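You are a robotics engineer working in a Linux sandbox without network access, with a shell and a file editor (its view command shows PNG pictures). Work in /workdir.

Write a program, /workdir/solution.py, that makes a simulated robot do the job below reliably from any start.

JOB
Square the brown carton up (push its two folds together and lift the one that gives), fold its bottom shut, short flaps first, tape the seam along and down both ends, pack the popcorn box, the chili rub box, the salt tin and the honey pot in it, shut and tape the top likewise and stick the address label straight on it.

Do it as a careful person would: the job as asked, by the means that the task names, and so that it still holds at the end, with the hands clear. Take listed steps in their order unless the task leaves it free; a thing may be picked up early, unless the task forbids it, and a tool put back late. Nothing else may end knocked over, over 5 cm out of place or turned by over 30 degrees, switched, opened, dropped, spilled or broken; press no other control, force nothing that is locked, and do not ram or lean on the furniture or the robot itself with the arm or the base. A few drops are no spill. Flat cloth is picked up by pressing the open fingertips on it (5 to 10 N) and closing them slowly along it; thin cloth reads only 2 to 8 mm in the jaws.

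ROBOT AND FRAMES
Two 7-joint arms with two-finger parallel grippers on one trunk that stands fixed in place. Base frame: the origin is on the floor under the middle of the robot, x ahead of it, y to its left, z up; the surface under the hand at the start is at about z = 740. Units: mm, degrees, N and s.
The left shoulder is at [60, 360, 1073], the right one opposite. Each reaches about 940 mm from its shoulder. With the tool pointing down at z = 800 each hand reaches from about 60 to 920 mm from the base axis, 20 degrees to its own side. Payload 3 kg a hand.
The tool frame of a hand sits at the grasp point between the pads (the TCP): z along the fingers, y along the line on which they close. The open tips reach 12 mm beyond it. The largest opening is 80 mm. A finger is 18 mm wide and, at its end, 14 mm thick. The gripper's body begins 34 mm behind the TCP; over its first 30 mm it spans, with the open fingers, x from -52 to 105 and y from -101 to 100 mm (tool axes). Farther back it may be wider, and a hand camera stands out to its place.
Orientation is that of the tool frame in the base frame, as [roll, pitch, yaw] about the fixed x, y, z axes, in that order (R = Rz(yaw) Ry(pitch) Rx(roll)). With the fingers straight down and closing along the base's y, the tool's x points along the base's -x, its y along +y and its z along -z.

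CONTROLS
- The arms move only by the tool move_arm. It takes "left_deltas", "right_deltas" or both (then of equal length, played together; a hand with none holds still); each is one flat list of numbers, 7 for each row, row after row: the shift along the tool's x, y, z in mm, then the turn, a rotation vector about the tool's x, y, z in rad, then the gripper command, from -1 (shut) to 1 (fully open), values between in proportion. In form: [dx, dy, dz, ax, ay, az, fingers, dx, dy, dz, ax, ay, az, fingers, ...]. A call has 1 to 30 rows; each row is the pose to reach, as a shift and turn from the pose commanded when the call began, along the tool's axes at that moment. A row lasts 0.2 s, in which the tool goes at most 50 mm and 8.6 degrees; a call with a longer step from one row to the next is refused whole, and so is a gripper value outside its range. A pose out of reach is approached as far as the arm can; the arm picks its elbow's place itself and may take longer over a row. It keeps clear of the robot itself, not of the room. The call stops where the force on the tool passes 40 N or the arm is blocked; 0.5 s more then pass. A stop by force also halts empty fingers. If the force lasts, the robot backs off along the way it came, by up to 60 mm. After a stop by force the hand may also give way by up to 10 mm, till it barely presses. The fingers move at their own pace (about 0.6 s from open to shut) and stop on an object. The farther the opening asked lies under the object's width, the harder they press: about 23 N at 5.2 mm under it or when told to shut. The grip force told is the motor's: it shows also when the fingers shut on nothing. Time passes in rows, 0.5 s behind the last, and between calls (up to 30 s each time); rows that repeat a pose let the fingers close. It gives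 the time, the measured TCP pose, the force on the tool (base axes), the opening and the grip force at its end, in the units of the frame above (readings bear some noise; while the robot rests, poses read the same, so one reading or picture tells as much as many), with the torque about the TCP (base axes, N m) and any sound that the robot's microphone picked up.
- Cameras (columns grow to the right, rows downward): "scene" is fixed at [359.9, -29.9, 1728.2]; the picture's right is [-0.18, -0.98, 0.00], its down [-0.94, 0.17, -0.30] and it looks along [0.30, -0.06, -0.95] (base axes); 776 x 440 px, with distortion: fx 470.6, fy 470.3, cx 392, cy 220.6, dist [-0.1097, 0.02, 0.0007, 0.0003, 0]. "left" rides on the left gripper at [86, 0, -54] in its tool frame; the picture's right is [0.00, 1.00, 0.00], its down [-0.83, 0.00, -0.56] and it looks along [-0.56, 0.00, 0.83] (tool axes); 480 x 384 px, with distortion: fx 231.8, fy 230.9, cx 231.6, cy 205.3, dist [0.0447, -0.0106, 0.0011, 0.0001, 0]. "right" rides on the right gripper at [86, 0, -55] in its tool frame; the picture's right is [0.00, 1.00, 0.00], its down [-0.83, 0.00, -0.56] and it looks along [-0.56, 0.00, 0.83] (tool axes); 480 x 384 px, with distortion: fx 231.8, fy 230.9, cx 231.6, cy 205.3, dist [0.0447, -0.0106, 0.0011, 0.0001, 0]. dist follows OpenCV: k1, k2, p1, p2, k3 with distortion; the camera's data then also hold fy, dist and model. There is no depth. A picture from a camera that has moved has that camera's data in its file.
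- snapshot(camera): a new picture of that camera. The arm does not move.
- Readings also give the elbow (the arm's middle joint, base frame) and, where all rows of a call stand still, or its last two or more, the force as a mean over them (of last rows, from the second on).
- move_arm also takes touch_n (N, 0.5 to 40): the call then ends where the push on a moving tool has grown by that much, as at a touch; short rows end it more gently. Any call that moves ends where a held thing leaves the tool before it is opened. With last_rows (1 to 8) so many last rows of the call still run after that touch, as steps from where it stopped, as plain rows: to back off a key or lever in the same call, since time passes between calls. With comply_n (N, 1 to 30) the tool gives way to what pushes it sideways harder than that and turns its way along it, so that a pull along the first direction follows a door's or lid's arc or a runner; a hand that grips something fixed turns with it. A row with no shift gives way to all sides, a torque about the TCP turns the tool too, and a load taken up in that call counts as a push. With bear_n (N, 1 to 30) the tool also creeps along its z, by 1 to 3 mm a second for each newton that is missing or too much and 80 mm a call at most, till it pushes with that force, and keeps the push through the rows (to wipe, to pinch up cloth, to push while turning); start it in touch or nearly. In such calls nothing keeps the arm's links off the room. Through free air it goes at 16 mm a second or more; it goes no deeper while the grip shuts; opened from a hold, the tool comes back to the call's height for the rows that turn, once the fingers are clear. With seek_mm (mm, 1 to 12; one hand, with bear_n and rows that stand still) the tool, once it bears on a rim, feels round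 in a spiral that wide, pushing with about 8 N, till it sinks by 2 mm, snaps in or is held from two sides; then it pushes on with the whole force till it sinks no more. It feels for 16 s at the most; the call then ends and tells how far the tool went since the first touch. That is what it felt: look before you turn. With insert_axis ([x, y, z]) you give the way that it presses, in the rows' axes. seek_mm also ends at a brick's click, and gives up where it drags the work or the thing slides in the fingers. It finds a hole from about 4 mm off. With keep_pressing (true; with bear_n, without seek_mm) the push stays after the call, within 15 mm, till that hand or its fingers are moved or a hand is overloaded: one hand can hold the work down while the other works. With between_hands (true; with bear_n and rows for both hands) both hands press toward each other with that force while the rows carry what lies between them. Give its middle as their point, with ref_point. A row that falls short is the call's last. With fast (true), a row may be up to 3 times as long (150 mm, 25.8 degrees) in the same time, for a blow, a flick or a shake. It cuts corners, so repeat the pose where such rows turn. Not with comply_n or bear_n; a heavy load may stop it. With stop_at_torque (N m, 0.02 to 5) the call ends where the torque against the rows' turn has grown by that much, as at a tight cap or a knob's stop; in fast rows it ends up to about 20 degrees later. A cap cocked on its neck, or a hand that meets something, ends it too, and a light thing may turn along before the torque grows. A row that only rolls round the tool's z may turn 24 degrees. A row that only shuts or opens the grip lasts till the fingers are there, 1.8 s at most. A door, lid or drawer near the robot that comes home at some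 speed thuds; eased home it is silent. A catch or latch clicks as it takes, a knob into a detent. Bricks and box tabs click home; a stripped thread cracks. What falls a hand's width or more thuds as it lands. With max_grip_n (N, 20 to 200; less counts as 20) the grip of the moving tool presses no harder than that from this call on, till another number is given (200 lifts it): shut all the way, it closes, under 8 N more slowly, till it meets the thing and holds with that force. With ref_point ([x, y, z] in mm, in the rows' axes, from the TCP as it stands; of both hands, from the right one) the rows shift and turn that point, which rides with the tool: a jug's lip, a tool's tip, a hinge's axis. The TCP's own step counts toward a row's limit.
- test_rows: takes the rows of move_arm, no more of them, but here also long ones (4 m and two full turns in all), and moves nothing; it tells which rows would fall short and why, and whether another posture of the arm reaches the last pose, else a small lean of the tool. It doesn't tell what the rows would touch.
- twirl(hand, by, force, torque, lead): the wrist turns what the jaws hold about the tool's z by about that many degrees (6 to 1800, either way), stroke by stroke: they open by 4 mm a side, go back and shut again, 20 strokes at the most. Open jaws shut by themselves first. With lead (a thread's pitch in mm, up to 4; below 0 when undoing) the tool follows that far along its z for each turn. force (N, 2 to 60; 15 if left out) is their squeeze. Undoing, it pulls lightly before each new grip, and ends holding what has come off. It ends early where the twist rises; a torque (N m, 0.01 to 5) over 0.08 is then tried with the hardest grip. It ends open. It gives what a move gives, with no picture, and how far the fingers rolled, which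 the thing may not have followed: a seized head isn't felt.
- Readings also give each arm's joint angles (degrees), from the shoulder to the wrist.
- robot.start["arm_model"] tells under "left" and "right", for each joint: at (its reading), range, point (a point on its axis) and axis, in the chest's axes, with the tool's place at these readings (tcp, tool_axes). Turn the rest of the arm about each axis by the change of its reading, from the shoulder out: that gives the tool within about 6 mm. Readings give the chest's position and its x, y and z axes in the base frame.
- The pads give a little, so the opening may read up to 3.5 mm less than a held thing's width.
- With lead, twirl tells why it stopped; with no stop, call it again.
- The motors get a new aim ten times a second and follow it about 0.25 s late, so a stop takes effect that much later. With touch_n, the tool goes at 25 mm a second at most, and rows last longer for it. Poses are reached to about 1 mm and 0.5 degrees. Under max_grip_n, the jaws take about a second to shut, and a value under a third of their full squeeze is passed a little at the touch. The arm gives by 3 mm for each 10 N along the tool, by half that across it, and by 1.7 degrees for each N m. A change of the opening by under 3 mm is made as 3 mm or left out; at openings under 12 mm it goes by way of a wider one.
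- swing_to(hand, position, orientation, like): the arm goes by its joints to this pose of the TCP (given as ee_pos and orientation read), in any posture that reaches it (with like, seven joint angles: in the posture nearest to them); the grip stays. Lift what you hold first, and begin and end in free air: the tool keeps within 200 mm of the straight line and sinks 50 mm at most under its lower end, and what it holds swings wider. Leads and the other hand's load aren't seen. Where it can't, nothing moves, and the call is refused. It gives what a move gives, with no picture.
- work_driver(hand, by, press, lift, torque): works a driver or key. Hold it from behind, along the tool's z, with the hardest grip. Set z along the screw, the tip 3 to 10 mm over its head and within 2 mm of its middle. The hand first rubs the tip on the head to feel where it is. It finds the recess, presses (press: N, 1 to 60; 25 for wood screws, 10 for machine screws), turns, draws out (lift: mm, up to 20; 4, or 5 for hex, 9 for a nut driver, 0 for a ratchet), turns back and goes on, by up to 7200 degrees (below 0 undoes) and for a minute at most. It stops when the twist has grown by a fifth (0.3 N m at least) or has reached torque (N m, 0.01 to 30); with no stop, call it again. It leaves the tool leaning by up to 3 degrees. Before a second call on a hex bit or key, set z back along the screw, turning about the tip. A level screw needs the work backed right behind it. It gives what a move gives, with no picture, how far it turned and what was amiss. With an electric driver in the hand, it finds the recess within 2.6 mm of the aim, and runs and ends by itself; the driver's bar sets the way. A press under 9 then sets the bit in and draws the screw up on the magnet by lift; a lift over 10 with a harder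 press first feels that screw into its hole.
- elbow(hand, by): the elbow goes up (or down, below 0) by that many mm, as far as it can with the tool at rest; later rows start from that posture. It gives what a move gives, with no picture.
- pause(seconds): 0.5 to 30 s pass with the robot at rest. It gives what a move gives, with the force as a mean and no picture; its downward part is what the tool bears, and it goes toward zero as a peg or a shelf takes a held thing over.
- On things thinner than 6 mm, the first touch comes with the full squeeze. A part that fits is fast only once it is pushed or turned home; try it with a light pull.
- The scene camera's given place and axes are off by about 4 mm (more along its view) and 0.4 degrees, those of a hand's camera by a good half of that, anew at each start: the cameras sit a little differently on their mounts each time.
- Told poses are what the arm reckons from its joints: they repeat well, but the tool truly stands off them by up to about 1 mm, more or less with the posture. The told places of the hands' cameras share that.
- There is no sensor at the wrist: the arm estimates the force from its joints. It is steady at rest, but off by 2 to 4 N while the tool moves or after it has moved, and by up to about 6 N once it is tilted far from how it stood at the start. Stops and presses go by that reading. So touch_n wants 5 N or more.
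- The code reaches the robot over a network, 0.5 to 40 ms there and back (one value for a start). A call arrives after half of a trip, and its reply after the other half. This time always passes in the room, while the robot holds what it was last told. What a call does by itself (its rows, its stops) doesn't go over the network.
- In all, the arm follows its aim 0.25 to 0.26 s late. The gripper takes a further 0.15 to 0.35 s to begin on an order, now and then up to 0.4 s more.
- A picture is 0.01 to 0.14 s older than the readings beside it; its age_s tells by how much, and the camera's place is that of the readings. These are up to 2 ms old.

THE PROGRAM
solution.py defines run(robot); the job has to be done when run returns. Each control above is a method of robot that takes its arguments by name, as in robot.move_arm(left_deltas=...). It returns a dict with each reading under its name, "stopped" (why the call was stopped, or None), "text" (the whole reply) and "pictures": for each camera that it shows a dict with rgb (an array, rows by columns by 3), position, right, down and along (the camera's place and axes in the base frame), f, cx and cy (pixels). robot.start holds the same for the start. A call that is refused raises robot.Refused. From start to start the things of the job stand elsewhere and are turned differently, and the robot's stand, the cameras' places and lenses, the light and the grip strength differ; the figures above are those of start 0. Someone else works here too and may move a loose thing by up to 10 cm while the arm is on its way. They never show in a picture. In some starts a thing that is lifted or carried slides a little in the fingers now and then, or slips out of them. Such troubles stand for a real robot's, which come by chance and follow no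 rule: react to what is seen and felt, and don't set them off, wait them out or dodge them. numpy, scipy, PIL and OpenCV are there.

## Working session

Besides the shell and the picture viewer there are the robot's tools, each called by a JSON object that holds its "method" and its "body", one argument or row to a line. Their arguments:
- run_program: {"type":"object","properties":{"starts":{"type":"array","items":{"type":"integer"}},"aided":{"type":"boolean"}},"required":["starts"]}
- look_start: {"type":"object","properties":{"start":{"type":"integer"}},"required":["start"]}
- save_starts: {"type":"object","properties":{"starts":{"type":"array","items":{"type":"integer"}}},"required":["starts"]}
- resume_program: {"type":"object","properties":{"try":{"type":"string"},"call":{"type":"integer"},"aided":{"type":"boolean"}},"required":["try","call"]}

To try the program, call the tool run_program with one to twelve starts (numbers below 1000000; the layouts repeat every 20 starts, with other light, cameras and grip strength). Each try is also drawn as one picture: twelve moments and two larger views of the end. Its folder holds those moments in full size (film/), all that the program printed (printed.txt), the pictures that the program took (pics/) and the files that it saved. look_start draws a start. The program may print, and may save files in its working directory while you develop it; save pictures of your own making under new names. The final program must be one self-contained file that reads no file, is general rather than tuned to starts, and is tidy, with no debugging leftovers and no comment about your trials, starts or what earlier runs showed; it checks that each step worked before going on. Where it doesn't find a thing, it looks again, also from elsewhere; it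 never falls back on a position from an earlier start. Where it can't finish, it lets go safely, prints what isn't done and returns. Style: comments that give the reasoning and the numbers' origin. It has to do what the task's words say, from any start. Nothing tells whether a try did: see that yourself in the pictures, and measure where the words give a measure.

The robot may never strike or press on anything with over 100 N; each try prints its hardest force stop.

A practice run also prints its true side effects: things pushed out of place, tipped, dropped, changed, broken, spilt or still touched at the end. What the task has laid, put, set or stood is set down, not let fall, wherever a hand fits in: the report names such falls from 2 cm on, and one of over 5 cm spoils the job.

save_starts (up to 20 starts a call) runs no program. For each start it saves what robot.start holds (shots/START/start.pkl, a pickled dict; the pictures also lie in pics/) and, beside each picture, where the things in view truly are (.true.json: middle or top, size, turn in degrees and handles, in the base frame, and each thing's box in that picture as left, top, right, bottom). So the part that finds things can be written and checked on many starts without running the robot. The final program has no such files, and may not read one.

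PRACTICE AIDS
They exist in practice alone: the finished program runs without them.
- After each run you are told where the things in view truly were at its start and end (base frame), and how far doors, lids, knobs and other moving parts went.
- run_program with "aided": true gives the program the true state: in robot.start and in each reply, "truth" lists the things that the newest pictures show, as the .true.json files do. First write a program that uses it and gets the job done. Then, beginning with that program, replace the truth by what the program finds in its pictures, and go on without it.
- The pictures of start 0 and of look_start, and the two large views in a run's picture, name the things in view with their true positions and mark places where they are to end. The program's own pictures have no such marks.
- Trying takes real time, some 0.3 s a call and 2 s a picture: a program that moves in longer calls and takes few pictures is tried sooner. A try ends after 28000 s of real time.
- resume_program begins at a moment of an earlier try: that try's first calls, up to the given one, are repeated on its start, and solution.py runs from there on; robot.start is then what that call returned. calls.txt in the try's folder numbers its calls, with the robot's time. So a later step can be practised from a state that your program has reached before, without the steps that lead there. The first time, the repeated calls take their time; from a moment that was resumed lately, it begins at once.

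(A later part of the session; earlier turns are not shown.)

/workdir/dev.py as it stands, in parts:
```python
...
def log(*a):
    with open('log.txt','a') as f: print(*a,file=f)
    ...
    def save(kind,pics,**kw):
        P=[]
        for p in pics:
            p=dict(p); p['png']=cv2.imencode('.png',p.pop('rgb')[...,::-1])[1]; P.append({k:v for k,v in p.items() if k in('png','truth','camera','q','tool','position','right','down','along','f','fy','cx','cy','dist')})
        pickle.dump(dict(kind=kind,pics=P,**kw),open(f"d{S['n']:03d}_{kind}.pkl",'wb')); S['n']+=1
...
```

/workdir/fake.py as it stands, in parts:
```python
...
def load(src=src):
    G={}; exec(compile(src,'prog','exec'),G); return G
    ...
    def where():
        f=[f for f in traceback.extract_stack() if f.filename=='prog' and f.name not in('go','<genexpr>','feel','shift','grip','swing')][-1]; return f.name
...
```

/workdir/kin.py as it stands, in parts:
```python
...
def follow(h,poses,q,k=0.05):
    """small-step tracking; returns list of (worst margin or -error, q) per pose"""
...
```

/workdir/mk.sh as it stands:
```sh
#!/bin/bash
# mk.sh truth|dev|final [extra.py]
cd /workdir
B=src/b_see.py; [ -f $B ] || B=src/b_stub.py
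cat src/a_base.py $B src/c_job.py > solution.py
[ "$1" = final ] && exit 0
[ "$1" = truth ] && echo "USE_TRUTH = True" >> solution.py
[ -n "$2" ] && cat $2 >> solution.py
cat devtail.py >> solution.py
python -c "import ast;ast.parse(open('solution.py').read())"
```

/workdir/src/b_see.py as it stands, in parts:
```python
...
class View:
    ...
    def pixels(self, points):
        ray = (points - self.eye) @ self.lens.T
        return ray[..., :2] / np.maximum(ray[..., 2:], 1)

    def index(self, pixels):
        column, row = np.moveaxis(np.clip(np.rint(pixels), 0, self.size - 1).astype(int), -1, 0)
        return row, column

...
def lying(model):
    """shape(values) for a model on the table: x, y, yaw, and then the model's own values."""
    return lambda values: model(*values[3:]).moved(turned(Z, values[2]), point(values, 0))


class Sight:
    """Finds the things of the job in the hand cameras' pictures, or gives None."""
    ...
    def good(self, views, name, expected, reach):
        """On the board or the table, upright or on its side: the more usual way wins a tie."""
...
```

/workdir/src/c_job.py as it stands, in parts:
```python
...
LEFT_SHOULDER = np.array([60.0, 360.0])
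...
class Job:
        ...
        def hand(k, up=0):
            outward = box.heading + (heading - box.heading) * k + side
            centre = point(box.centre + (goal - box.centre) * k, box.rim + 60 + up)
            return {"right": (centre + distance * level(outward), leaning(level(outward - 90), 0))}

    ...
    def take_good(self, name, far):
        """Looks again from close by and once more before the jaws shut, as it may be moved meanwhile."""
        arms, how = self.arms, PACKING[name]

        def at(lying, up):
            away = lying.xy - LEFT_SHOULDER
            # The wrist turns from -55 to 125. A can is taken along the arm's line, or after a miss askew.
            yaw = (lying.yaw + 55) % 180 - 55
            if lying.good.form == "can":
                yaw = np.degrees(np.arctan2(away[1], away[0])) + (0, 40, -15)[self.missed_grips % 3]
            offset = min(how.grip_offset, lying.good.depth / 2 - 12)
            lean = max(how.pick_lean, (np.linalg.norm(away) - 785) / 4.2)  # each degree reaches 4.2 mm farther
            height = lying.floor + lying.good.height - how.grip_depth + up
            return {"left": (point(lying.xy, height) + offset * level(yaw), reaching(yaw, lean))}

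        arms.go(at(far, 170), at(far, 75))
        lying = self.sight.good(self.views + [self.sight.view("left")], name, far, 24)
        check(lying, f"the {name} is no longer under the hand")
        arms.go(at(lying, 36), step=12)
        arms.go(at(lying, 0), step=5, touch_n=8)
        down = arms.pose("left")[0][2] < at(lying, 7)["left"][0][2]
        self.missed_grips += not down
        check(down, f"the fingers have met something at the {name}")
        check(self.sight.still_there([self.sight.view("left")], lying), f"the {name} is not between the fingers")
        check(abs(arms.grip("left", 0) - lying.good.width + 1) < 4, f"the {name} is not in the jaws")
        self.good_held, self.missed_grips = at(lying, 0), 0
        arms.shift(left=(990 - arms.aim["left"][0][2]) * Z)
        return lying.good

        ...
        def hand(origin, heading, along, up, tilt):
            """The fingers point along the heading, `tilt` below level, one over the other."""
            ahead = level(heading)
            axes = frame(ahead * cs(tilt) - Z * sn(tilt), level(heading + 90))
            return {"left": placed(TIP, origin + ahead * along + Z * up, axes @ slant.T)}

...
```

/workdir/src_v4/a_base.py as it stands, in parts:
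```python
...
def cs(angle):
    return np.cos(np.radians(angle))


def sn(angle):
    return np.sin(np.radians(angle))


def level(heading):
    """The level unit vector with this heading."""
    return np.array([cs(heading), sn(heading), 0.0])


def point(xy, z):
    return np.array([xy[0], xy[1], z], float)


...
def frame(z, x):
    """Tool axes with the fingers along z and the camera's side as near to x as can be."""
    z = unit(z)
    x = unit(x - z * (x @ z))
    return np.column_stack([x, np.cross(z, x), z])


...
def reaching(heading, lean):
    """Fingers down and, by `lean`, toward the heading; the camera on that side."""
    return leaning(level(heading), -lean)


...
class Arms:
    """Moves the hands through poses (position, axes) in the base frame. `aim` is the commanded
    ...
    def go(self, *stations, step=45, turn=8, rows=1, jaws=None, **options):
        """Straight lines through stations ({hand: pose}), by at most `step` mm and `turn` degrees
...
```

```bash
cd /workdir && cat dev.py devtail.py x_shoot.py && cat fake.py t_all.py && cat kin.py
```

```text
"""dev harness: truth eyes, logging, data capture"""
import numpy as np, pickle, cv2, traceback, time, os, sys
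import kin
C='brown carton'
def hd(a): return np.array([np.cos(np.radians(a)),np.sin(np.radians(a)),0.])
def wrap(a,p=360): return (a+p/2)%p-p/2
def ring(T):
    for k in('left wall','right wall'):
        if f'{C} {k}' in T: return T[f'{C} {k}']['now']
    return 180-T[f'{C} back wall']['now']
def t_sleeve(T):
    th=ring(T)
    if C in T: yaw=T[C]['yaw']; A=np.array(T[C]['centre'])-110*hd(yaw)
    else:
        w=T[f'{C} back wall']; yaw=np.degrees(np.arctan2(-w['axis'][1],-w['axis'][0]))-90; A=np.array(w['centre'])-(110+150*np.cos(np.radians(th)))*hd(yaw)
    return A[:2],yaw,th
def t_box(T,h0):
    f=T[C]; yaw=f['yaw']; th=ring(T); c=np.array(f['centre'],float)
    w=[T[k] for k in(f'{C} left wall',f'{C} right wall',f'{C} back wall') if k in T][0]
    s=np.sign(np.cross(hd(yaw),np.array(w['centre'])-c)[2]); cen=c+75*hd(yaw+s*th)+1.75*hd(yaw+s*90)
    up=f['centre'][2]>830; h=h0+wrap(yaw-h0,180); same=abs(wrap(yaw-h))<90; e='bottom' if up else 'top'
    g=lambda k: T.get(f'{C} {k} {e} flap',{}).get('now',np.nan)
    sh=(g('right'),g('left')) if same else (g('left'),g('right'))
    lo=(g('back'),g('front')) if (s>0)==same else (g('front'),g('back'))
    return cen[:2],h,s*(th-90),sh,lo,up
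def t_gun(T):
    g=T['red tape gun']; y=g['yaw']; return (np.array(g['centre'])-39*hd(y)-18*hd(y+90))[:2],y
def t_thing(T,name):
    g=T[name]; return np.array(g['centre'][:2],float),wrap(g['yaw']+90,180)
def fmt(x):
    if isinstance(x,(tuple,list,np.ndarray)): return '('+','.join(fmt(v) for v in x)+')'
    if isinstance(x,(bool,np.bool_,str)) or x is None: return str(x)
    return f'{x:.1f}'.rstrip('0').rstrip('.')
def flat(t): return np.concatenate([np.ravel(x).astype(float) for x in t])
LOG=[]; TRUTH=os.path.exists('/workdir/use_truth')
def log(*a):
    with open('log.txt','a') as f: print(*a,file=f)
def patch(G):
    Sight,Arms,Job=G['Sight'],G['Arms'],G['Job']; S={'n':0,'T':{},'calls':0}
    truth_mode=G.get('USE_TRUTH',False)
    def picture(self,camera):
        r=self.robot.snapshot(camera=camera); S['calls']+=1; p=dict(r['pictures'][camera]); p['truth']={t['name']:t for t in r.get('truth') or []}; p['camera']=camera
        p['q']={h:S['job'].arms.joints(h) for h in('left','right')}; p['tool']={h:S['job'].arms.pose(h) for h in('left','right')}
        return p
    def save(kind,pics,**kw):
        P=[]
        for p in pics:
            p=dict(p); p['png']=cv2.imencode('.png',p.pop('rgb')[...,::-1])[1]; P.append({k:v for k,v in p.items() if k in('png','truth','camera','q','tool','position','right','down','along','f','fy','cx','cy','dist')})
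        pickle.dump(dict(kind=kind,pics=P,**kw),open(f"d{S['n']:03d}_{kind}.pkl",'wb')); S['n']+=1
    globals()['SAVE']=save
    def merged(self,pics,need):
        T={}
        for p in pics: T.update(p['truth'])
        if need not in T and S['aided']:
            T={**{t['name']:t for t in self.robot.snapshot(camera='scene').get('truth') or []},**T}; S['calls']+=1
        return T
    def wrapf(kind,tf,make,need):
        real=getattr(Sight,kind,None)
        def f(self,views,*args):
            pics=[v.pic for v in views]
            T=merged(self,pics,need(args)) if truth_mode else {k:v for p in pics for k,v in p['truth'].items()}
            try: t=make(*tf(T,args))
            except (KeyError,IndexError): t=None
            if t is not None and kind=='box':
                e=args[0]; fill=lambda a,b: tuple(y if np.isnan(x) else x for x,y in zip(a,b)); t=t._replace(short_flaps=fill(t.short_flaps,e.short_flaps),long_flaps=fill(t.long_flaps,e.long_flaps))
            save(kind,pics,args=[tuple(a[:2] if kind=='good' else a) if isinstance(a,tuple) else a for a in args],true=None if t is None else tuple(t),T=T)
            if truth_mode: out=t
            else: S['sup']=[]; S['merit']=[]; out=real(self,views,*args)
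            log(f"[{S['calls']}] d{S['n']-1} {kind}",args[0] if kind=='good' else '',fmt(out[:3]+(out.good.height,) if out and kind=='good' else out),'' if truth_mode else f'ERR {fmt(flat(out[:2] if kind=="good" else out)[:8]-flat(t)[:8]) if out and t else fmt(t)} s{[round(float(x),2) for x in S["merit"] or S["sup"]]}')
            if kind in('box','sleeve'): log('      q',fmt(S['job'].arms.joints('left').round()),fmt(S['job'].arms.joints('right').round()),'aimerr',[fmt(S['job'].arms.aim[h][0]-S['job'].arms.pose(h)[0]) for h in('left','right')])
            return out
        setattr(Sight,kind,f)
    Sight.picture=picture
    S['sup']=[]; S['merit']=[]; refine=G['Fit'].refine; thing=Sight.thing
    def refine2(*a): r=refine(*a); S['sup'].append(r[1]); return r
    def thing2(*a): r=thing(*a); S['merit'].append(r[1]); return r
    G['Fit'].refine=refine2; Sight.thing=thing2
    vinit=G['View'].__init__
    def vinit2(self,p): vinit(self,p); self.pic=p
    G['View'].__init__=vinit2
    view=Sight.view
    def view2(self,h):
        had=h in self.mount_error; v=view(self,h)
        if not had and h in self.mount_error: log('   mount',h,fmt(self.mount_error[h])); save('cal',[v.pic])
        return v
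    Sight.view=view2
    let_go=Job.let_go
    def let_go2(self):
        log('LET GO',repr(sys.exc_info()[1])[:400])
        if G.get('ABORT'): raise SystemError('abort')
        let_go(self)
    Job.let_go=let_go2
    wrapf('sleeve',lambda T,a:t_sleeve(T),G['Sleeve'],lambda a:C)
    wrapf('box',lambda T,a:t_box(T,a[0].heading),G['Box'],lambda a:C)
    wrapf('gun',lambda T,a:t_gun(T),G['Thing'],lambda a:'red tape gun')
    wrapf('good',lambda T,a:t_thing(T,a[0]),G['Thing'],lambda a:a[0])
    wrapf('label',lambda T,a:t_thing(T,'address label'),G['Thing'],lambda a:'address label')
    st=Sight.still_there
    def st2(self,views,e):
        name=sys._getframe(1).f_locals['name']; p=views[0].pic; r=st(self,views,e); save('good',[p],args=[name,tuple(e[:2])],true=t_thing(p['truth'],name) if name in p['truth'] else None,T=p['truth'],last=True)
        if not r: log(f"   d{S['n']-1} still",r)
        return r
    sag=Sight.gun_sag
    def sag2(self): r=sag(self); log('   sag',r); return r
    Sight.gun_sag=sag2
    Sight.still_there=st2
    play=Arms.play
    def play2(self,paths,options):
        Q={h:self.joints(h) for h in('left','right')}; w=(999,0,0,0); n=len(next(iter(paths.values())))
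        for k in list(range(0,n,2))+[n-1]:
            for h,P in paths.items(): Q[h],_=kin.ik(h,*P[k],Q[h],it=4)
            w=min(w,kin.clear(Q['left'],Q['right'])+(k,))
        fr=[f for f in traceback.extract_stack() if f.filename==G['run'].__code__.co_filename and f.name not in('go','<genexpr>','feel','shift','grip')][-1]; at=f'{fr.name}:{fr.lineno}'
        if w[0]<12: log(f'   CLEAR {w[0]:.0f} L{w[1]} R{w[2]} row {w[3]}/{n} {at}')
        S['calls']+=1
        try: return play(self,paths,options)
        finally:
            t=self.now['text']; extra=[l for l in t.split('\n') if any(w in l.lower() for w in('sound','heard','thud','click','slip','reach','left the')) and 'rip' not in l]
            snd=' '.join(l[6:].strip() for l in t.split('\n') if l.startswith('heard')); extra=[l[:150] for l in extra if not l.startswith('heard') and not l.startswith('stopped')]
            if self.now['stopped'] or extra: log(f"   [{S['calls']}] {at} STOP",(self.now['stopped'] or '').split(';')[0].replace('stopped in ','').replace('the force on the tool ',''),extra or '',snd)
            elif fr.name in G.get('TRACE',()) or snd.replace('rip','').strip(' ,'): log(f"    . [{S['calls']}] {at} L",fmt(self.force('left')),'R',fmt(self.force('right')),self.width('left'),self.width('right'),snd)
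            m=min(kin.margin(h,self.joints(h)) for h in paths)
            if m<2: log(f'   LIMIT {at}',[fmt(self.joints(h).round()) for h in paths])
    Arms.play=play2
    for nm in('wait','swing'):
        def mk(f):
            def g(self,*a,**k): S['calls']+=1; return f(self,*a,**k)
            return g
        setattr(Arms,nm,mk(getattr(Arms,nm)))
    feel=Arms.feel
    def feel2(self,station,depths,push,enough):
        vals=[]
        def p(): vals.append(push()); return vals[-1]
        d=feel(self,station,depths,p,enough); log('   feel',sys._getframe(1).f_code.co_name,d,fmt(np.array(vals[1:])-vals[0])); return d
    Arms.feel=feel2
    def mark(self,tag):
        a=self.arms; log(f"   [{S['calls']}] {tag} L",fmt(a.force('left')),'R',fmt(a.force('right')),'w',a.width('left'),a.width('right'))
        if tag in G.get('SHOOT',()):
            pics=[self.sight.picture(h) for h in('left','right')]; T={k:v for p in pics for k,v in p['truth'].items()}; save('mark',pics,tag=tag,T=T)
            for h,names in(('right',('red tape gun',)),('left',('address label','popcorn box','chili rub box','salt tin','honey pot'))):
                p,R=a.pose(h)
                for n in names:
                    if n in T and np.linalg.norm(T[n]['centre']-p)<70: log('      in hand',n,fmt(R.T@(T[n]['centre']-p)),T[n].get('yaw'),T[n].get('tilt'))
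    def after(nm):
        f=getattr(Job,nm)
        def g(self,*a): r=f(self,*a); mark(self,nm); return r
        setattr(Job,nm,g)
    for nm in G.get('SHOOT',()): after(nm)
    init=Job.__init__
    def init2(self,robot):
        S['job']=self; S['aided']='truth' in robot.start; S['calls']=G.get('CALL0',0)
        if 'left_ee_pos' not in robot.start: robot.start=robot.pause(seconds=0.5); S['calls']+=1
        init(self,robot)
    Job.__init__=init2
    run0=G['run']
    def run(robot):
        t0=time.time()
        try: (G.get('experiment') or run0)(robot)
        except Exception as e:
            log('EXC',repr(e),[f'{f.name}:{f.lineno}' for f in traceback.extract_tb(e.__traceback__)][2:]); print('EXC',repr(e)[:200],[f'{f.name}:{f.lineno}' for f in traceback.extract_tb(e.__traceback__)][2:4])
        log('real',round(time.time()-t0),'cpu',round(time.process_time()))
    run.__code__=run.__code__.replace(co_filename=run0.__code__.co_filename) if False else run.__code__
    G['run_dev']=run


# ======================================================================== development only
import sys, pickle, traceback
sys.path.insert(0, '/workdir')
import dev
dev.patch(globals())
_run = run_dev


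def run(robot):
    _run(robot)
SHOOT=('stow_good',); TRACE=('stick_tape','cut_tape')
"""kinematic dry run of the job: joint margins and arm-arm clearance per step"""
import sys,pickle,traceback,numpy as np,kin
src=''.join(open('/workdir/src/'+f).read() for f in('a_base.py','b_see.py','c_job.py'))
def load(src=src):
    G={}; exec(compile(src,'prog','exec'),G); return G
K=0.05
def track(h,p,R,q): return kin.step(h,p,R,q,K)
def dry(G,steps,start=0,fold=(647,-91.4),yaw=-108,gun=(620,-577,0),label=(541,80,-11),board=(752,94,1),state=None,verbose=True,off=(0,0,0),q0=None):
    Arms,Job,Sight,Thing=G['Arms'],G['Job'],G['Sight'],G['Thing']
    s0=pickle.load(open(f'/workdir/shots/{start}/start.pkl','rb')); Q={h:np.array(s0[h+'_joint angles']) for h in('left','right')}; R={}
    if q0: Q={h:np.array(v,float) for h,v in q0.items()}
    A=np.array; OBS={'feeder':(A([*(A(label[:2])+25*G['level'](label[2])[:2]),777.5]),A([59,60,37.5]),label[2]),'table':(A([900,0,720]),A([420,1000,20]),0),
      'goods':(A([*board[:2],769]),A([80,92,24]),board[2]),'gun':(A([*(G['GUN_REST'].xy+[39,18]),769]),A([153,62,29]),0),'leaf':(A([930,-290,800]),A([45,200,60]),0)}
    def where():
        f=[f for f in traceback.extract_stack() if f.filename=='prog' and f.name not in('go','<genexpr>','feel','shift','grip','swing')][-1]; return f.name
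    def note(e):
        r=R.setdefault(where(),[999,None,999,None,999,None]); c=kin.clear(Q['left'],Q['right'])
        if c[0]<r[0]: r[0],r[1]=c[0],(int(c[1]),int(c[2]))
        for h in Q:
            S=kin.spheres(h,Q[h])
            for nm,(cen,half,yw) in OBS.items():
                if (nm=='feeder' and 'label' in where()) or (nm=='gun' and('gun' in where() or 'tape' in where())): continue
                k=[i for i in range(len(S)) if not(14<=i<18 and nm in('table','goods'))]
                d=np.abs((S[k,:3]-cen)@G['turned'](G['Z'],yw))-half; d=np.linalg.norm(np.maximum(d,0),axis=1)+np.minimum(d.max(1),0)-S[k,3]
                if d.min()<r[4]: r[4],r[5]=d.min(),f'{h[0]}{k[d.argmin()]}{nm}'
            lo,hi=kin.M[h]['range'].T; d=np.minimum(Q[h]-lo,hi-Q[h]); d[3]=min(d[3],Q[h][3]-25); m=d.min() if e.get(h,0)<3 else -e[h]
            if m<r[2]: r[2],r[3]=m,f'{h[0]}{d.argmin()+1}'
    T=[0]
    def play(self,paths,options):
        n=len(next(iter(paths.values()))); T[0]+=0.2*n+0.6
        for k in range(n):
            e={}
            for h,P in paths.items(): Q[h],e[h]=track(h,*P[k],Q[h]); self.aim[h]=P[k]
            if k%2==0 or k==n-1: note(e)
        if options.get('touch_n')==6:
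            p,Rr=self.aim['left']; self.aim['left']=(p+[0,0,0],Rr)
        return options.get('touch_n')==6
    def swing(self,h,pose,like):
        q=np.array(like,float)
        for i in range(12): q,e=kin.step(h,*pose,q,0)
        a=Q[h]; T[0]+=1+np.abs(q-a).max()/50
        for t in np.linspace(0,1,8): Q[h]=a+(q-a)*t; note({h:e})
        self.aim[h]=pose
    def init(self,robot): self.aim={h:kin.fk(h,Q[h]) for h in Q}; self.opening={}
    def feel(self,station,depths,push,enough):
        d=depths[min(3,len(depths)-1)]; self.go(station(depths[0]),step=6); self.go(station(d),step=3); T[0]+=2; return d
    def grip(self,h,o):
        T[0]+=1.6; f=sys._getframe(1); w=where()
        return 22 if 'gun' in w else G['GOODS'][f.f_locals['name']].width-1.5 if 'name' in f.f_locals else 0.7 if 'label' in w else 3
    def wait(self,s): T[0]+=s
    Arms.__init__,Arms.play,Arms.swing,Arms.feel,Arms.grip,Arms.wait=init,play,swing,feel,grip,wait
    Arms.joints=lambda self,h:Q[h]; Arms.pose=lambda self,h:self.aim[h]; Arms.force=lambda self,h:np.zeros(3)
    Sight.view=lambda s,c:type('V',(),{'shows':lambda s,c,p:np.ones(len(p),bool)})()
    class Snd(list):
        def clear(s): pass
    Arms.sounds=Snd(['rip','snap']); Arms.width=lambda s,h:80
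    n={'s':0}
    def sleeve(s,p,e):
        n['s']+=1
        if verbose>1: print('     q',Q['left'].round(),Q['right'].round())
        return e._replace(fold=np.array(fold,float),yaw=yaw) if n['s']==1 and not state else e
    def box(s,p,e):
        if verbose>1: print('     q',Q['left'].round(),Q['right'].round())
        return e._replace(centre=e.centre+off[:2],heading=e.heading+off[2]) if any(e.centre is G.get(k) for k in('STAND_AT','PACK_AT','TAPE_AT')) else e
    Sight.sleeve,Sight.box=sleeve,box; Sight.still_there=lambda *a:True
    Sight.gun=lambda s,p,e: e if e.xy[1]<-650 or n['s'] else Thing(np.array(gun[:2],float),gun[2])
    offs={'popcorn box':(-48,-53),'chili rub box':(-48,53),'salt tin':(48,-50),'honey pot':(48,50)}
    Sight.gun_sag=lambda s:0; Sight.good=lambda s,p,name,e,r: G['Lying'](np.array(board[:2])+(G['turned'](G['Z'],board[2])@[*offs[name],0])[:2],board[2],752,G['GOODS'][name])
    Sight.label=lambda s,p,e,z: Thing(np.array(label[:2],float),label[2]) if z<820 else Thing(e.xy+36*G['level'](e.yaw+90)[:2],e.yaw)
    j=Job(None); j.gun_home=Thing(np.array(gun[:2],float),gun[2])
    if state: state(j,G)
    out=[]
    for i in steps:
        nm,s=j.steps()[i]; R.clear(); s(); out.append((nm,dict(R)))
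        if verbose: print(i,f't={T[0]:.0f}',' | '.join(f'{k} c{v[0]:.0f}{v[1] if v[0]<25 else ""} m{v[2]:.0f}{v[3]}'+(f' o{v[4]:.0f}{v[5]}' if v[4]<25 else '') for k,v in R.items()))
    return out,Q
if __name__=='__main__':
    dry(load(),range(18)); dry(load(),range(18),start=5,fold=(745,-88),yaw=-126,label=(513,25,14),board=(760,75,-14))
from fake import *
import json,glob,dev
def layout(i):
    T={}
    for f in glob.glob(f'/workdir/shots/{i}/pics/*.true.json'):
        for t in json.load(open(f))['things']: T[t['name']]=t
    A,y,_=dev.t_sleeve(T); k=dict(start=i,fold=A,yaw=y)
    if 'address label' in T: l=dev.t_thing(T,'address label'); k['label']=(*l[0],l[1])
    g=[T[n] for n in('popcorn box','chili rub box') if n in T]
    if g:
        yw=g[0]['yaw']+90; o=(48,53) if g[0]['name'][0]=='p' else (48,-53); k['board']=(*(np.array(g[0]['centre'])+o[0]*dev.hd(yw)+o[1]*dev.hd(yw+90))[:2],yw)
    return k
if __name__=='__main__':
    W={}
    for i in range(20):
        k=layout(i); o,_=dry(load(),range(18),verbose=0,**k)
        for n,(nm,R) in enumerate(o):
            for f,v in R.items():
                w=W.setdefault((n,f),[(999,),(999,),(999,)])
                for j in range(3): w[j]=min(w[j],(round(v[2*j]),str(v[2*j+1]),i))
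    for k,w in W.items():
        if w[0][0]<30 or w[1][0]<20 or w[2][0]<20: print(k,w)
import numpy as np, pickle
from scipy.spatial.transform import Rotation as Rot
M=pickle.load(open('/workdir/shots/14/start.pkl','rb'))['arm_model']; CH=np.array([0,0,1073.])
for m in M.values():
    for k in('axis','point','at','range','tcp','tool_axes'): m[k]=np.array(m[k],float)
    m['axis']/=np.linalg.norm(m['axis'],axis=1)[:,None]
    m['K']=np.array([[[0,-a[2],a[1]],[a[2],0,-a[0]],[-a[1],a[0],0]] for a in m['axis']]); m['K2']=m['K']@m['K']
I3=np.eye(3)
def fk(h,q,full=False):
    m=M[h]; R=I3; t=np.zeros(3); pts=[]; ax=[]
    a=np.radians(q-m['at']); Rs=I3+np.sin(a)[:,None,None]*m['K']+(1-np.cos(a))[:,None,None]*m['K2']
    for i in range(7):
        p=m['point'][i]; w=R@p+t; pts.append(w); ax.append(R@m['axis'][i])
        R=R@Rs[i]; t=w-R@p
    P=R@m['tcp']+t+CH; Q=R@m['tool_axes'].T
    return (P,Q,np.array(pts)+CH,np.array(ax)) if full else (P,Q)
def rv(R):
    v=np.array([R[2,1]-R[1,2],R[0,2]-R[2,0],R[1,0]-R[0,1]])/2; s=np.linalg.norm(v); c=(np.trace(R)-1)/2
    return v*(np.arctan2(s,c)/s) if s>1e-9 else v
def ik(h,p,R,q0=None,it=60,k=0.15):
    m=M[h]; lo,hi=m['range'].T; q=np.array(m['at'] if q0 is None else q0,float); mid=(lo+hi)/2; half=(hi-lo)/2
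    for i in range(it):
        P,Q,pts,ax=fk(h,q,True); e=np.r_[p-P,200*rv(R@Q.T)]; n=np.linalg.norm(e)
        J=np.vstack([np.cross(ax,P-pts).T,200*ax.T]); Ji=J.T@np.linalg.inv(J@J.T+100*np.eye(6))
        g=-k*((q-mid)/half)**5 if i<it-6 else np.zeros(7)
        dq=Ji@(e*min(1,80/(n+1e-9)))+(np.eye(7)-Ji@J)@g
        q=np.clip(q+np.degrees(dq),lo,hi)
    return q,n
def margin(h,q):
    lo,hi=M[h]['range'].T; return np.minimum(q-lo,hi-q).min()
def _hand():
    S=[]
    for y in(-78,-52,-26,0,26,52,78):
        for z in(-60,-84): S.append([0,y,z,31])
    for y in(-47,47): S+= [[0,y,2,12],[0,y,-18,15]]
    S+=[[-38,0,-58,18],[-38,0,-76,18],[92,0,-67,24],[66,0,-80,12],[45,0,-95,14]]
    S+=[[0,0,z,r] for z,r in((-125,48),(-160,50),(-200,50),(-245,50))]
    return np.array(S,float)
HAND=_hand()
def spheres(h,q):
    P,Q,pts,ax=fk(h,q,True); S=[np.c_[P+HAND[:,:3]@Q.T,HAND[:,3]]]
    sh,el=pts[1],pts[3]
    a5=ax[4]; n=np.cross(ax[4],ax[5]); t=((pts[5]-pts[4])@np.cross(ax[5],n))/(a5@np.cross(ax[5],n)); wr=pts[4]+t*a5
    for a,b,r in((sh,el,70),(el,wr+(el-wr)*.45,60)):
        S.append(np.c_[np.linspace(a,b,9),np.full(9,r)])
    S.append(np.c_[[wr-ax[5]*70,wr-ax[5]*35,wr,wr-ax[5]*75+(el-wr)*.2],[50,50,50,35]])
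    return np.vstack(S)
def clear(ql,qr):
    A,B=spheres('left',ql),spheres('right',qr); D=np.linalg.norm(A[:,None,:3]-B[None,:,:3],axis=2)-A[:,None,3]-B[None,:,3]
    i,j=np.unravel_index(D.argmin(),D.shape); return D[i,j],i,j
from scipy.spatial.transform import Slerp
def sim(h,poses,q,step=30):
    q=np.array(q,float); a=fk(h,q); out=[]
    for b in poses:
        n=int(max(1,np.linalg.norm(b[0]-a[0])/step,np.degrees(np.linalg.norm(rv(b[1]@a[1].T)))/6)); sl=Slerp([0,1],Rot.from_matrix([a[1],b[1]])); w=999; E=0; q4=999
        for t in np.linspace(0,1,n+1)[1:]:
            q,e=ik(h,a[0]+(b[0]-a[0])*t,sl(t).as_matrix(),q,it=8); w=min(w,margin(h,q)); E=max(E,e); q4=min(q4,q[3])
        out.append(f'm{w:.0f} e{E:.0f} q4>{q4:.0f} {np.round(q).astype(int).tolist()}'); a=b
    return out
def follow(h,poses,q,k=0.05):
    """small-step tracking; returns list of (worst margin or -error, q) per pose"""
    q=np.array(q,float); a=fk(h,q); out=[]
    for b in poses:
        n=int(max(1,np.linalg.norm(b[0]-a[0])/25,np.degrees(Rot.from_matrix(b[1]@a[1].T).magnitude())/5)); sl=Slerp([0,1],Rot.from_matrix([a[1],b[1]])); w=999
        for t in np.linspace(0,1,n+1)[1:]:
            p=a[0]+(b[0]-a[0])*t; R=sl(t).as_matrix(); q,e=step(h,p,R,q,k); w=min(w,margin(h,q) if e<3 else -e)
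        out.append((w,q)); a=b
    return out
def step(h,p,R,q,k):
    m=M[h]; lo,hi=m['range'].T; mid=(lo+hi)/2; half=(hi-lo)/2
    for i in range(8):
        P,Q,pts,ax=fk(h,q,True); e=np.r_[p-P,200*rv(R@Q.T)]; n=np.linalg.norm(e)
        if i>1 and n<0.5: break
        J=np.vstack([np.cross(ax,P-pts).T,200*ax.T]); Ji=J.T@np.linalg.inv(J@J.T+200*np.eye(6))
        g=-k*((q-mid)/half)**5*(i<2)
        dq=Ji@e+(np.eye(7)-Ji@J)@g; dq*=min(1,0.15/np.abs(dq).max())
        q=np.clip(q+np.degrees(dq),lo,hi)
    return q,n
def options(h,p,R,n=30,seed=0):
    rng=np.random.default_rng(seed); lo,hi=M[h]['range'].T; out=[]
    for i in range(n):
        q=lo+(hi-lo)*(0.15+0.7*rng.random(7))
        for j in range(14): q,e=step(h,p,R,q,0.3)
        q,e=step(h,p,R,q,0)
        if e<1 and all(np.abs(q-o).max()>25 for o in out): out.append(q)
    return sorted(out,key=lambda q:-margin(h,q))
```

```bash
cd /workdir && export OMP_NUM_THREADS=1 && cat > t_pick.py <<'E'
from fake import *
G=load(); level,sn,cs,frame,reaching,Z,point=[G[k] for k in 'level sn cs frame reaching Z point'.split()]
print(kin.M['left']['range'].T)
import glob,re
q0=np.array([42,10,-40,110,0,60,-110.])
view=(np.array([705.,5,990]),reaching(0,15))
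q0=kin.follow('left',[G['REST']['left'][0],view],[-20,10,0,115,0,55,-105])[-1][1]; print(q0.round())
def pose(xy,yaw,up,new):
    away=np.array(xy)-[60,360]; line=np.degrees(np.arctan2(away[1],away[0])); yaw=(yaw+55)%180-55
    need=max(0,np.linalg.norm(away)-785)/4.2; axes=reaching(yaw,max(need,12))
    if new and yaw-line>60: axes=frame(level(line)*sn(need)-Z*cs(need),level(yaw))
    return point(xy,740+30+up),axes
for xy in((748,-68),(700,-30),(760,40),(810,20),(800,-60),(650,0),(850,100)):
    for new in(0,1):
        print(xy,round(np.hypot(xy[0]-60,xy[1]-360)),new,[round(min(w for w,q in kin.follow('left',[pose(xy,y,u,new) for u in(170,75,0)],q0))) for y in range(-54,125,15)])
E
python t_pick.py; grep -n "q (" runs/071_start48/log.txt | tail -3; grep -n "good\|LET" runs/071_start48/log.txt | head -20
```

```text
[[-164.  -99. -164.    6. -164.  -33. -209.]
 [ 164.   99.  164.  174.  164.  179.  119.]]
[   6.   35.   30.   89.  -32.   50. -132.]
(748, -68) 810 0 [19, 26, 27, 27, 27, 25, 21, -4, -12, -20, -26, -32]
(748, -68) 810 1 [19, 26, 27, 27, 27, 25, 24, 24, 24, 25, 25, 25]
(700, -30) 749 0 [23, 38, 39, 40, 41, 40, 39, 38, 36, 34, 32, 30]
(700, -30) 749 1 [23, 38, 39, 40, 41, 40, 37, 37, 37, 38, 38, 38]
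(760, 40) 770 0 [14, 30, 36, 37, 37, 37, 36, 35, 32, 30, 26, 19]
(760, 40) 770 1 [14, 30, 36, 37, 37, 37, 32, 32, 33, 33, 33, 34]
(810, 20) 823 0 [8, 21, 23, 23, 22, 20, -3, -11, -18, -26, -33, -39]
(810, 20) 823 1 [8, 21, 23, 23, 22, 20, 21, 22, 22, 22, 23, 23]
(800, -60) 851 0 [-6, 11, 12, -4, -9, -16, -24, -34, -44, -53, -61, -70]
(800, -60) 851 1 [-6, 11, 12, -4, -9, -16, 12, 13, 13, 13, 13, 13]
(650, 0) 691 0 [25, 40, 48, 49, 50, 50, 49, 48, 48, 46, 45, 44]
(650, 0) 691 1 [25, 40, 48, 49, 50, 50, 47, 47, 48, 48, 49, 49]
(850, 100) 832 0 [-11, 15, 19, 20, 19, 14, -8, -14, -22, -29, -37, -43]
(850, 100) 832 1 [-11, 15, 19, 20, 19, 14, -8, 20, 20, 21, 21, 21]
68:      q (42,42,11,49,0,80,-40) (-31,-5,10,113,12,77,-114) aimerr ['(0.5,-0.2,0.6)', '(0.3,0.8,0.5)']
75:      q (42,42,12,49,-0,81,-40) (-31,-5,10,113,12,77,-114) aimerr ['(-0.6,-0.7,-0.1)', '(-0.1,0.3,0)']
82:      q (42,42,11,49,-0,80,-40) (-33,-5,12,113,13,77,-114) aimerr ['(-0.2,-0.3,0.3)', '(-0.6,0.3,-0.1)']
51:[184] d19 good popcorn box None ERR ((695,52),1) s[0.71, 0.73, 0.73, 0.7]
52:[186] d20 good popcorn box None ERR ((695,52),1) s[0.71, 0.58, 0.63, 0.66]
53:[188] d21 good popcorn box ((696.3,54.8),1,752,38) ERR (1.3,2.8,-0) s[0.96, 0.96, 0.71, 0.67]
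54:[190] d22 good popcorn box ((696,53.9),1.3,752,38) ERR (1,1.9,0.3) s[0.98, 0.82, 0.77, 0.8]
55:   [196] stow_good:1154 STOP row 6 (left hand): the held thing left the tool  thud
56:LET GO Trouble('stopped in row 6 (left hand): the held thing left the tool; the commanded pose is now the measured one')
59:[210] d25 good popcorn box ((750.3,-67.9),-91.6,740,38) ERR (2.3,0.1,-180.6) s[0.86, 0.9, 0.68, 0.76]
62:[222] d27 good popcorn box ((749.3,-66.7),88.2,740,38) ERR (1.3,1.3,-0.8) s[0.78, 0.92, 0.69, 0.75]
63:   [223] take_good:1130 STOP  ['left hand out of reach, approached as far as the arm can: row 10 (row 10: the arm is stretched; short by 6.0 mm and 5.0 degrees)'] 
64:LET GO OutOfReach('a pose is out of reach')
69:[237] d29 good popcorn box ((749.3,-67.3),-91.6,740,38) ERR (1.3,0.7,-180.6) s[0.87, 0.9, 0.68, 0.76]
70:   [238] take_good:1130 STOP  ['left hand out of reach, approached as far as the arm can: row 10 (row 10: the arm is stretched; short by 7.0 mm and 5.0 degrees)'] 
71:LET GO OutOfReach('a pose is out of reach')
76:[252] d31 good popcorn box ((748.8,-68.4),-91.5,740,38) ERR (0.8,-0.4,-180.5) s[0.88, 0.92, 0.68, 0.77]
77:   [253] take_good:1130 STOP  ['left hand out of reach, approached as far as the arm can: row 10 (row 10: the arm is stretched; short by 7.0 mm and 5.0 degrees)'] 
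78:LET GO OutOfReach('a pose is out of reach')
83:[267] d33 good popcorn box ((748.9,-68.4),-91.5,740,38) ERR (0.9,-0.4,-180.5) s[0.77, 0.94, 0.68, 0.77]
84:   [268] take_good:1130 STOP  ['left hand out of reach, approached as far as the arm can: row 10 (row 10: the arm is stretched; short by 7.0 mm and 5.0 degrees)'] 
85:LET GO OutOfReach('a pose is out of reach')
```

```bash
cd /workdir && export OMP_NUM_THREADS=1 && python - <<'E'
s=open('src/c_job.py').read()
old=s[s.index("            away = lying.xy - LEFT_SHOULDER\n"):s.index("        arms.go(at(far, 170), at(far, 75))")]
new='''            away = lying.xy - LEFT_SHOULDER
            arm = np.degrees(np.arctan2(away[1], away[0]))
            # The wrist turns from -55 to 125. A can is taken along the arm's line, or after a miss askew.
            yaw = arm + (0, 40, -15)[self.missed_grips % 3] if lying.good.form == "can" else (lying.yaw + 55) % 180 - 55
            # Each degree of lean along the arm's line reaches 4.2 mm farther, even if it is sideways to the hand.
            lean = max(0, np.linalg.norm(away) - 785) / 4.2
            axes = (reaching(yaw, max(how.pick_lean, lean / cs(yaw - arm))) if yaw - arm < 55
                    else frame(level(arm) * sn(lean) - Z * cs(lean), level(yaw)))
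            offset = min(how.grip_offset, lying.good.depth / 2 - 12)
            height = lying.floor + lying.good.height - how.grip_depth + up
            return {"left": (point(lying.xy, height) + offset * level(yaw), axes)}

'''
open('src/c_job.py','w').write(s.replace(old,new))
s=open('fake.py').read()
s=s.replace("{'shows':lambda s,c,p:np.ones(len(p),bool)}","{'shows':lambda s,c,p:np.ones(len(p),bool),'shows_tape':lambda s,p,a:True}")
s=s.replace("d=depths[min(3,len(depths)-1)];","d=depths[min(6 if where()=='cut_tape' or sys._getframe(1).f_code.co_name=='cut_tape' else 3,len(depths)-1)];")
open('fake.py','w').write(s)
E
awk 'length>120' src/*.py; time python t_all.py
```

```text
(1, 'overbend_sleeve') [(122, '(24, 12)', 0), (34, 'l4', 0), (8, 'l20feeder', 9)]
(2, 'stand_sleeve') [(218, '(18, 18)', 0), (26, 'r4', 0), (-2, 'r20table', 0)]
(5, 'run_tape') [(21, '(24, 0)', 0), (11, 'r4', 0), (102, 'l20feeder', 12)]
(5, 'cut_tape') [(93, '(45, 16)', 3), (12, 'r4', 0), (102, 'l20feeder', 12)]
(6, 'flip_box') [(142, '(16, 14)', 0), (19, 'l2', 2), (10, 'l25feeder', 12)]
(8, 'take_good') [(413, '(13, 18)', 9), (47, 'l2', 9), (8, 'l18feeder', 15)]
(9, 'take_good') [(443, '(13, 18)', 2), (46, 'l7', 5), (10, 'l12goods', 0)]
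(10, 'take_good') [(416, '(13, 18)', 7), (27, 'l2', 9), (14, 'l10goods', 0)]
(10, 'stow_good') [(169, '(13, 18)', 0), (19, 'l4', 0), (55, 'l18table', 0)]
(15, 'run_tape') [(21, '(24, 0)', 0), (16, 'r4', 0), (28, 'l20feeder', 12)]
(15, 'cut_tape') [(105, '(45, 16)', 0), (17, 'r4', 0), (28, 'l20feeder', 12)]
(17, 'carry_label') [(110, '(26, 43)', 13), (16, 'l4', 17), (56, 'l0table', 2)]
real	1m18.494s
user	1m15.990s
sys	0m2.456s
```

```bash
cd /workdir && python - <<'E'
s=open('dev.py').read()
s=s.replace("    Sight.gun_sag=sag2\n","""    Sight.gun_sag=sag2
    shows_tape=G['View'].shows_tape
    def shows_tape2(self,points,across):
        r=shows_tape(self,points,across); a,b,c=(self.redness[self.index(self.pixels(points+across*k))] for k in(0,48,-48)); d=a-(b+c)/2
        if len(points)<10: save('mark',[self.pic],tag='leg',T=self.pic['truth'],points=points,across=across)
        log('   tape',self.pic['camera'],len(points),r,f'd{S["n"]-1}',np.round(100*d).astype(int).tolist()); return r
    G['View'].shows_tape=shows_tape2
    grip=Arms.grip
    def grip2(self,h,o):
        r=grip(self,h,o)
        if o==0: log('   grip',h,r,self.now[h+'_finger_force'])
        return r
    Arms.grip=grip2
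""")
open('dev.py','w').write(s)
E
./mk.sh dev x_shoot.py; rm -rf src_v5; cp -r src src_v5
```

```text
(no output)
```

{"method": "run_program", "body": {
  "starts": [64,48,65,71,41,73,75,76,77,78,79,82],
  "aided": true
}}

```text
start 64: the program ran to its end; ended at 1066 s after 573 calls; force stops 0; side effects: none; picture: runs/077_start64/film.png
truly, at the start (base frame, mm): brown carton middle [614.0, -172.0, 742.0], turned -104.0 degrees; popcorn box middle [706.0, 43.0, 771.0], turned -97.0 degrees; brown carton inside top [568.0, -160.0, 818.0], turned -104.0 degrees; chili rub box middle [718.0, 148.0, 768.0], turned -97.0 degrees; salt tin middle [801.0, 34.0, 772.0], turned -97.0 degrees; honey pot middle [813.0, 134.0, 775.0], turned -97.0 degrees; address label middle [523.0, 71.0, 815.0], turned -88.0 degrees; label feeder middle [548.0, 71.0, 777.0], turned -88.0 degrees; brown carton back bottom flap middle [488.0, -294.0, 751.0], turned to 0.0 degrees (shut 90.0, open 0.0); brown carton front bottom flap middle [525.0, -149.0, 742.0], turned to 0.0 degrees (shut 90.0, open 0.0); brown carton left bottom flap middle [538.0, -116.0, 748.0], turned to 0.0 degrees (shut 90.0, open 0.0); gift board middle [760.0, 90.0, 746.0], turned -97.0 degrees; brown carton back wall middle [576.0, -317.0, 751.0], turned to 178.0 degrees (shut 90.0, open 0.0); brown carton left wall middle [622.0, -138.0, 748.0], turned to 2.0 degrees (shut 90.0, open 0.0); brown carton right wall middle [568.0, -351.0, 744.0], turned to 2.0 degrees (shut 90.0, open 0.0); brown carton back top flap middle [665.0, -340.0, 751.0], turned to 0.0 degrees (shut 90.0, open 0.0)
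truly, at the end (base frame, mm): brown carton middle [588.0, -140.0, 795.0], turned 10.0 degrees; address label middle [597.0, -181.0, 850.0], turned -80.0 degrees; brown carton front top flap middle [595.0, -178.0, 848.0], turned to 90.3 degrees (shut 90.0, open 0.0); brown carton back top flap middle [610.0, -253.0, 848.0], turned to 90.2 degrees (shut 90.0, open 0.0); brown carton right top flap middle [675.0, -203.0, 844.0], turned to 90.8 degrees (shut 90.0, open 0.0); brown carton left top flap middle [530.0, -228.0, 844.0], turned to 90.8 degrees (shut 90.0, open 0.0); brown carton back wall middle [617.0, -291.0, 795.0], turned to 90.7 degrees (shut 90.0, open 0.0); brown carton right wall middle [713.0, -196.0, 795.0], turned to 89.3 degrees (shut 90.0, open 0.0); brown carton left wall middle [493.0, -236.0, 795.0], turned to 89.3 degrees (shut 90.0, open 0.0); label feeder middle [548.0, 71.0, 777.0], turned -88.0 degrees; red tape gun middle [671.0, -539.0, 769.0], turned -16.0 degrees
truly, parts that move: brown carton back bottom flap turns from 90 (shut) to 0 (open) degrees: 0 at the start, -0.3 to 90.3 on the way, 90 at the end; brown carton front bottom flap turns from 90 (shut) to 0 (open) degrees: 0 at the start, 0 to 90.4 on the way, 90 at the end; brown carton left bottom flap turns from 90 (shut) to 0 (open) degrees: 0 at the start, 0 to 149.4 on the way, 89.7 at the end; brown carton back wall turns from 90 (shut) to 0 (open) degrees: 178 at the start, 45 to 178 on the way, 90.7 at the end; brown carton left wall turns from 90 (shut) to 0 (open) degrees: 2 at the start, 2 to 135 on the way, 89.3 at the end; brown carton right wall turns from 90 (shut) to 0 (open) degrees: 2 at the start, 2 to 135 on the way, 89.3 at the end; brown carton back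 top flap turns from 90 (shut) to 0 (open) degrees: 0 at the start, -120 to 90.4 on the way, 90.2 at the end; brown carton right top flap turns from 90 (shut) to 0 (open) degrees: -0 at the start, -0 to 150.1 on the way, 90.8 at the end
Trouble as I tape the top: the tape does not stick to the carton's end
Trouble as I tape the top: the tape does not stick to the carton's end
Trouble as I tape the top: the tape does not stick to the carton's end
Trouble as I tape the top: the tape does not stick to the carton's end
The carton is packed, taped and labelled.

start 48: the program ran to its end; ended at 854 s after 465 calls; force stops 0; side effects: none; picture: runs/077_start48/film.png
truly, at the start (base frame, mm): brown carton middle [569.0, -193.0, 742.0], turned -75.0 degrees; popcorn box middle [695.0, 52.0, 771.0], turned -89.0 degrees; brown carton inside top [524.0, -205.0, 818.0], turned -75.0 degrees; chili rub box middle [694.0, 158.0, 768.0], turned -89.0 degrees; salt tin middle [791.0, 56.0, 772.0], turned -89.0 degrees; honey pot middle [790.0, 156.0, 775.0], turned -89.0 degrees; address label middle [526.0, 79.0, 815.0], turned -107.0 degrees; brown carton back bottom flap middle [521.0, -362.0, 751.0], turned to 0.0 degrees (shut 90.0, open 0.0); brown carton back wall middle [609.0, -337.0, 751.0], turned to 178.0 degrees (shut 90.0, open 0.0); brown carton right bottom flap middle [534.0, -394.0, 744.0], turned to -0.0 degrees (shut 90.0, open 0.0); brown carton right wall middle [619.0, -371.0, 744.0], turned to 2.0 degrees (shut 90.0, open 0.0); label feeder middle [551.0, 71.0, 777.0], turned -107.0 degrees; brown carton back top flap middle [697.0, -313.0, 751.0], turned to 0.0 degrees (shut 90.0, open 0.0); brown carton right top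 flap middle [703.0, -348.0, 744.0], turned to -0.0 degrees (shut 90.0, open 0.0); brown carton front bottom flap middle [481.0, -217.0, 742.0], turned to 0.0 degrees (shut 90.0, open 0.0); gift board middle [743.0, 105.0, 746.0], turned -89.0 degrees
truly, at the end (base frame, mm): brown carton middle [585.0, -139.0, 795.0], turned 12.0 degrees; address label middle [593.0, -182.0, 850.0], turned -78.0 degrees; brown carton front top flap middle [593.0, -176.0, 848.0], turned to 90.4 degrees (shut 90.0, open 0.0); brown carton back top flap middle [612.0, -251.0, 848.0], turned to 90.3 degrees (shut 90.0, open 0.0); brown carton right top flap middle [674.0, -199.0, 842.0], turned to 92.6 degrees (shut 90.0, open 0.0); brown carton left top flap middle [530.0, -228.0, 843.0], turned to 91.2 degrees (shut 90.0, open 0.0); brown carton back wall middle [620.0, -288.0, 795.0], turned to 91.1 degrees (shut 90.0, open 0.0); brown carton right wall middle [712.0, -190.0, 795.0], turned to 88.9 degrees (shut 90.0, open 0.0); brown carton left wall middle [493.0, -237.0, 795.0], turned to 88.9 degrees (shut 90.0, open 0.0); label feeder middle [551.0, 71.0, 777.0], turned -107.0 degrees; red tape gun middle [650.0, -576.0, 769.0], turned -6.0 degrees
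truly, parts that move: brown carton back bottom flap turns from 90 (shut) to 0 (open) degrees: 0 at the start, 0 to 90.4 on the way, 90 at the end; brown carton back wall turns from 90 (shut) to 0 (open) degrees: 178 at the start, 45 to 178 on the way, 91.1 at the end; brown carton right bottom flap turns from 90 (shut) to 0 (open) degrees: -0 at the start, -0.7 to 145.3 on the way, 89.7 at the end; brown carton right wall turns from 90 (shut) to 0 (open) degrees: 2 at the start, 2 to 135 on the way, 88.9 at the end; brown carton back top flap turns from 90 (shut) to 0 (open) degrees: 0 at the start, -120.9 to 90.5 on the way, 90.3 at the end; brown carton right top flap turns from 90 (shut) to 0 (open) degrees: -0 at the start, -0 to 152.7 on the way, 92.6 at the end; brown carton front bottom flap turns from 90 (shut) to 0 (open) degrees: 0 at the start, 0 to 90.5 on the way, 90 at the end; brown carton left top flap turns from 90 (shut) to 0 (open) degrees: 0 at the start, 0 to 147.8 on the way, 91.2 at the end
Trouble as I pack the popcorn box: stopped in row 4 (left hand): the held thing left the tool; the commanded pose is now the measured one
Trouble as I pack the honey pot: stopped in row 7 (left hand): the held thing left the tool; the commanded pose is now the measured one
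Trouble as I tape the top: stopped in row 10 (right hand): the held thing left the tool; the commanded pose is now the measured one
The carton is packed, taped and labelled.

start 65: the program ran to its end; ended at 803 s after 425 calls; force stops 0; side effects: none; picture: runs/077_start65/film.png
truly, at the start (base frame, mm): brown carton middle [680.0, -178.0, 742.0], turned -126.0 degrees; popcorn box middle [701.0, 49.0, 771.0], turned -104.0 degrees; brown carton inside top [642.0, -150.0, 818.0], turned -126.0 degrees; chili rub box middle [727.0, 152.0, 768.0], turned -104.0 degrees; salt tin middle [795.0, 28.0, 772.0], turned -104.0 degrees; honey pot middle [819.0, 125.0, 775.0], turned -104.0 degrees; address label middle [513.0, 31.0, 815.0], turned -76.0 degrees; brown carton back bottom flap middle [518.0, -245.0, 751.0], turned to 0.0 degrees (shut 90.0, open 0.0); brown carton right bottom flap middle [500.0, -275.0, 744.0], turned to -0.0 degrees (shut 90.0, open 0.0); brown carton back wall middle [592.0, -299.0, 751.0], turned to 178.0 degrees (shut 90.0, open 0.0); brown carton right wall middle [571.0, -327.0, 744.0], turned to 2.0 degrees (shut 90.0, open 0.0); label feeder middle [538.0, 38.0, 777.0], turned -76.0 degrees; brown carton back top flap middle [666.0, -352.0, 751.0], turned to 0.0 degrees (shut 90.0, open 0.0); brown carton right top flap middle [642.0, -379.0, 744.0], turned to -0.0 degrees (shut 90.0, open 0.0); brown carton front bottom flap middle [606.0, -124.0, 742.0], turned to 0.0 degrees (shut 90.0, open 0.0); gift board middle [760.0, 88.0, 746.0], turned -104.0 degrees
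truly, at the end (base frame, mm): brown carton middle [586.0, -140.0, 795.0], turned 11.0 degrees; address label middle [593.0, -179.0, 850.0], turned -79.0 degrees; brown carton back top flap middle [610.0, -253.0, 848.0], turned to 90.3 degrees (shut 90.0, open 0.0); brown carton front top flap middle [594.0, -177.0, 848.0], turned to 90.5 degrees (shut 90.0, open 0.0); brown carton left top flap middle [529.0, -229.0, 842.0], turned to 93.0 degrees (shut 90.0, open 0.0); brown carton right top flap middle [674.0, -201.0, 842.0], turned to 92.5 degrees (shut 90.0, open 0.0); brown carton back wall middle [617.0, -290.0, 795.0], turned to 90.4 degrees (shut 90.0, open 0.0); brown carton left wall middle [492.0, -237.0, 795.0], turned to 89.6 degrees (shut 90.0, open 0.0); brown carton right wall middle [711.0, -193.0, 795.0], turned to 89.6 degrees (shut 90.0, open 0.0); label feeder middle [538.0, 38.0, 777.0], turned -76.0 degrees; red tape gun middle [655.0, -560.0, 769.0], turned 0.0 degrees
truly, parts that move: brown carton back bottom flap turns from 90 (shut) to 0 (open) degrees: 0 at the start, 0 to 90.4 on the way, 90 at the end; brown carton right bottom flap turns from 90 (shut) to 0 (open) degrees: -0 at the start, -0.7 to 155.5 on the way, 89.7 at the end; brown carton back wall turns from 90 (shut) to 0 (open) degrees: 178 at the start, 45 to 178 on the way, 90.4 at the end; brown carton right wall turns from 90 (shut) to 0 (open) degrees: 2 at the start, 2 to 135 on the way, 89.6 at the end; brown carton back top flap turns from 90 (shut) to 0 (open) degrees: 0 at the start, -122.5 to 90.5 on the way, 90.3 at the end; brown carton right top flap turns from 90 (shut) to 0 (open) degrees: -0 at the start, -0 to 149.3 on the way, 92.5 at the end; brown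 carton front bottom flap turns from 90 (shut) to 0 (open) degrees: 0 at the start, 0 to 90.4 on the way, 90 at the end; brown carton left bottom flap turns from 90 (shut) to 0 (open) degrees: 0 at the start, 0 to 145.1 on the way, 89.7 at the end
Trouble as I tape the top: stopped in row 11 (right hand): the held thing left the tool; the commanded pose is now the measured one
The carton is packed, taped and labelled.

start 71: the program ran to its end; ended at 435 s after 204 calls; force stops 0; side effects: none; picture: runs/077_start71/film.png
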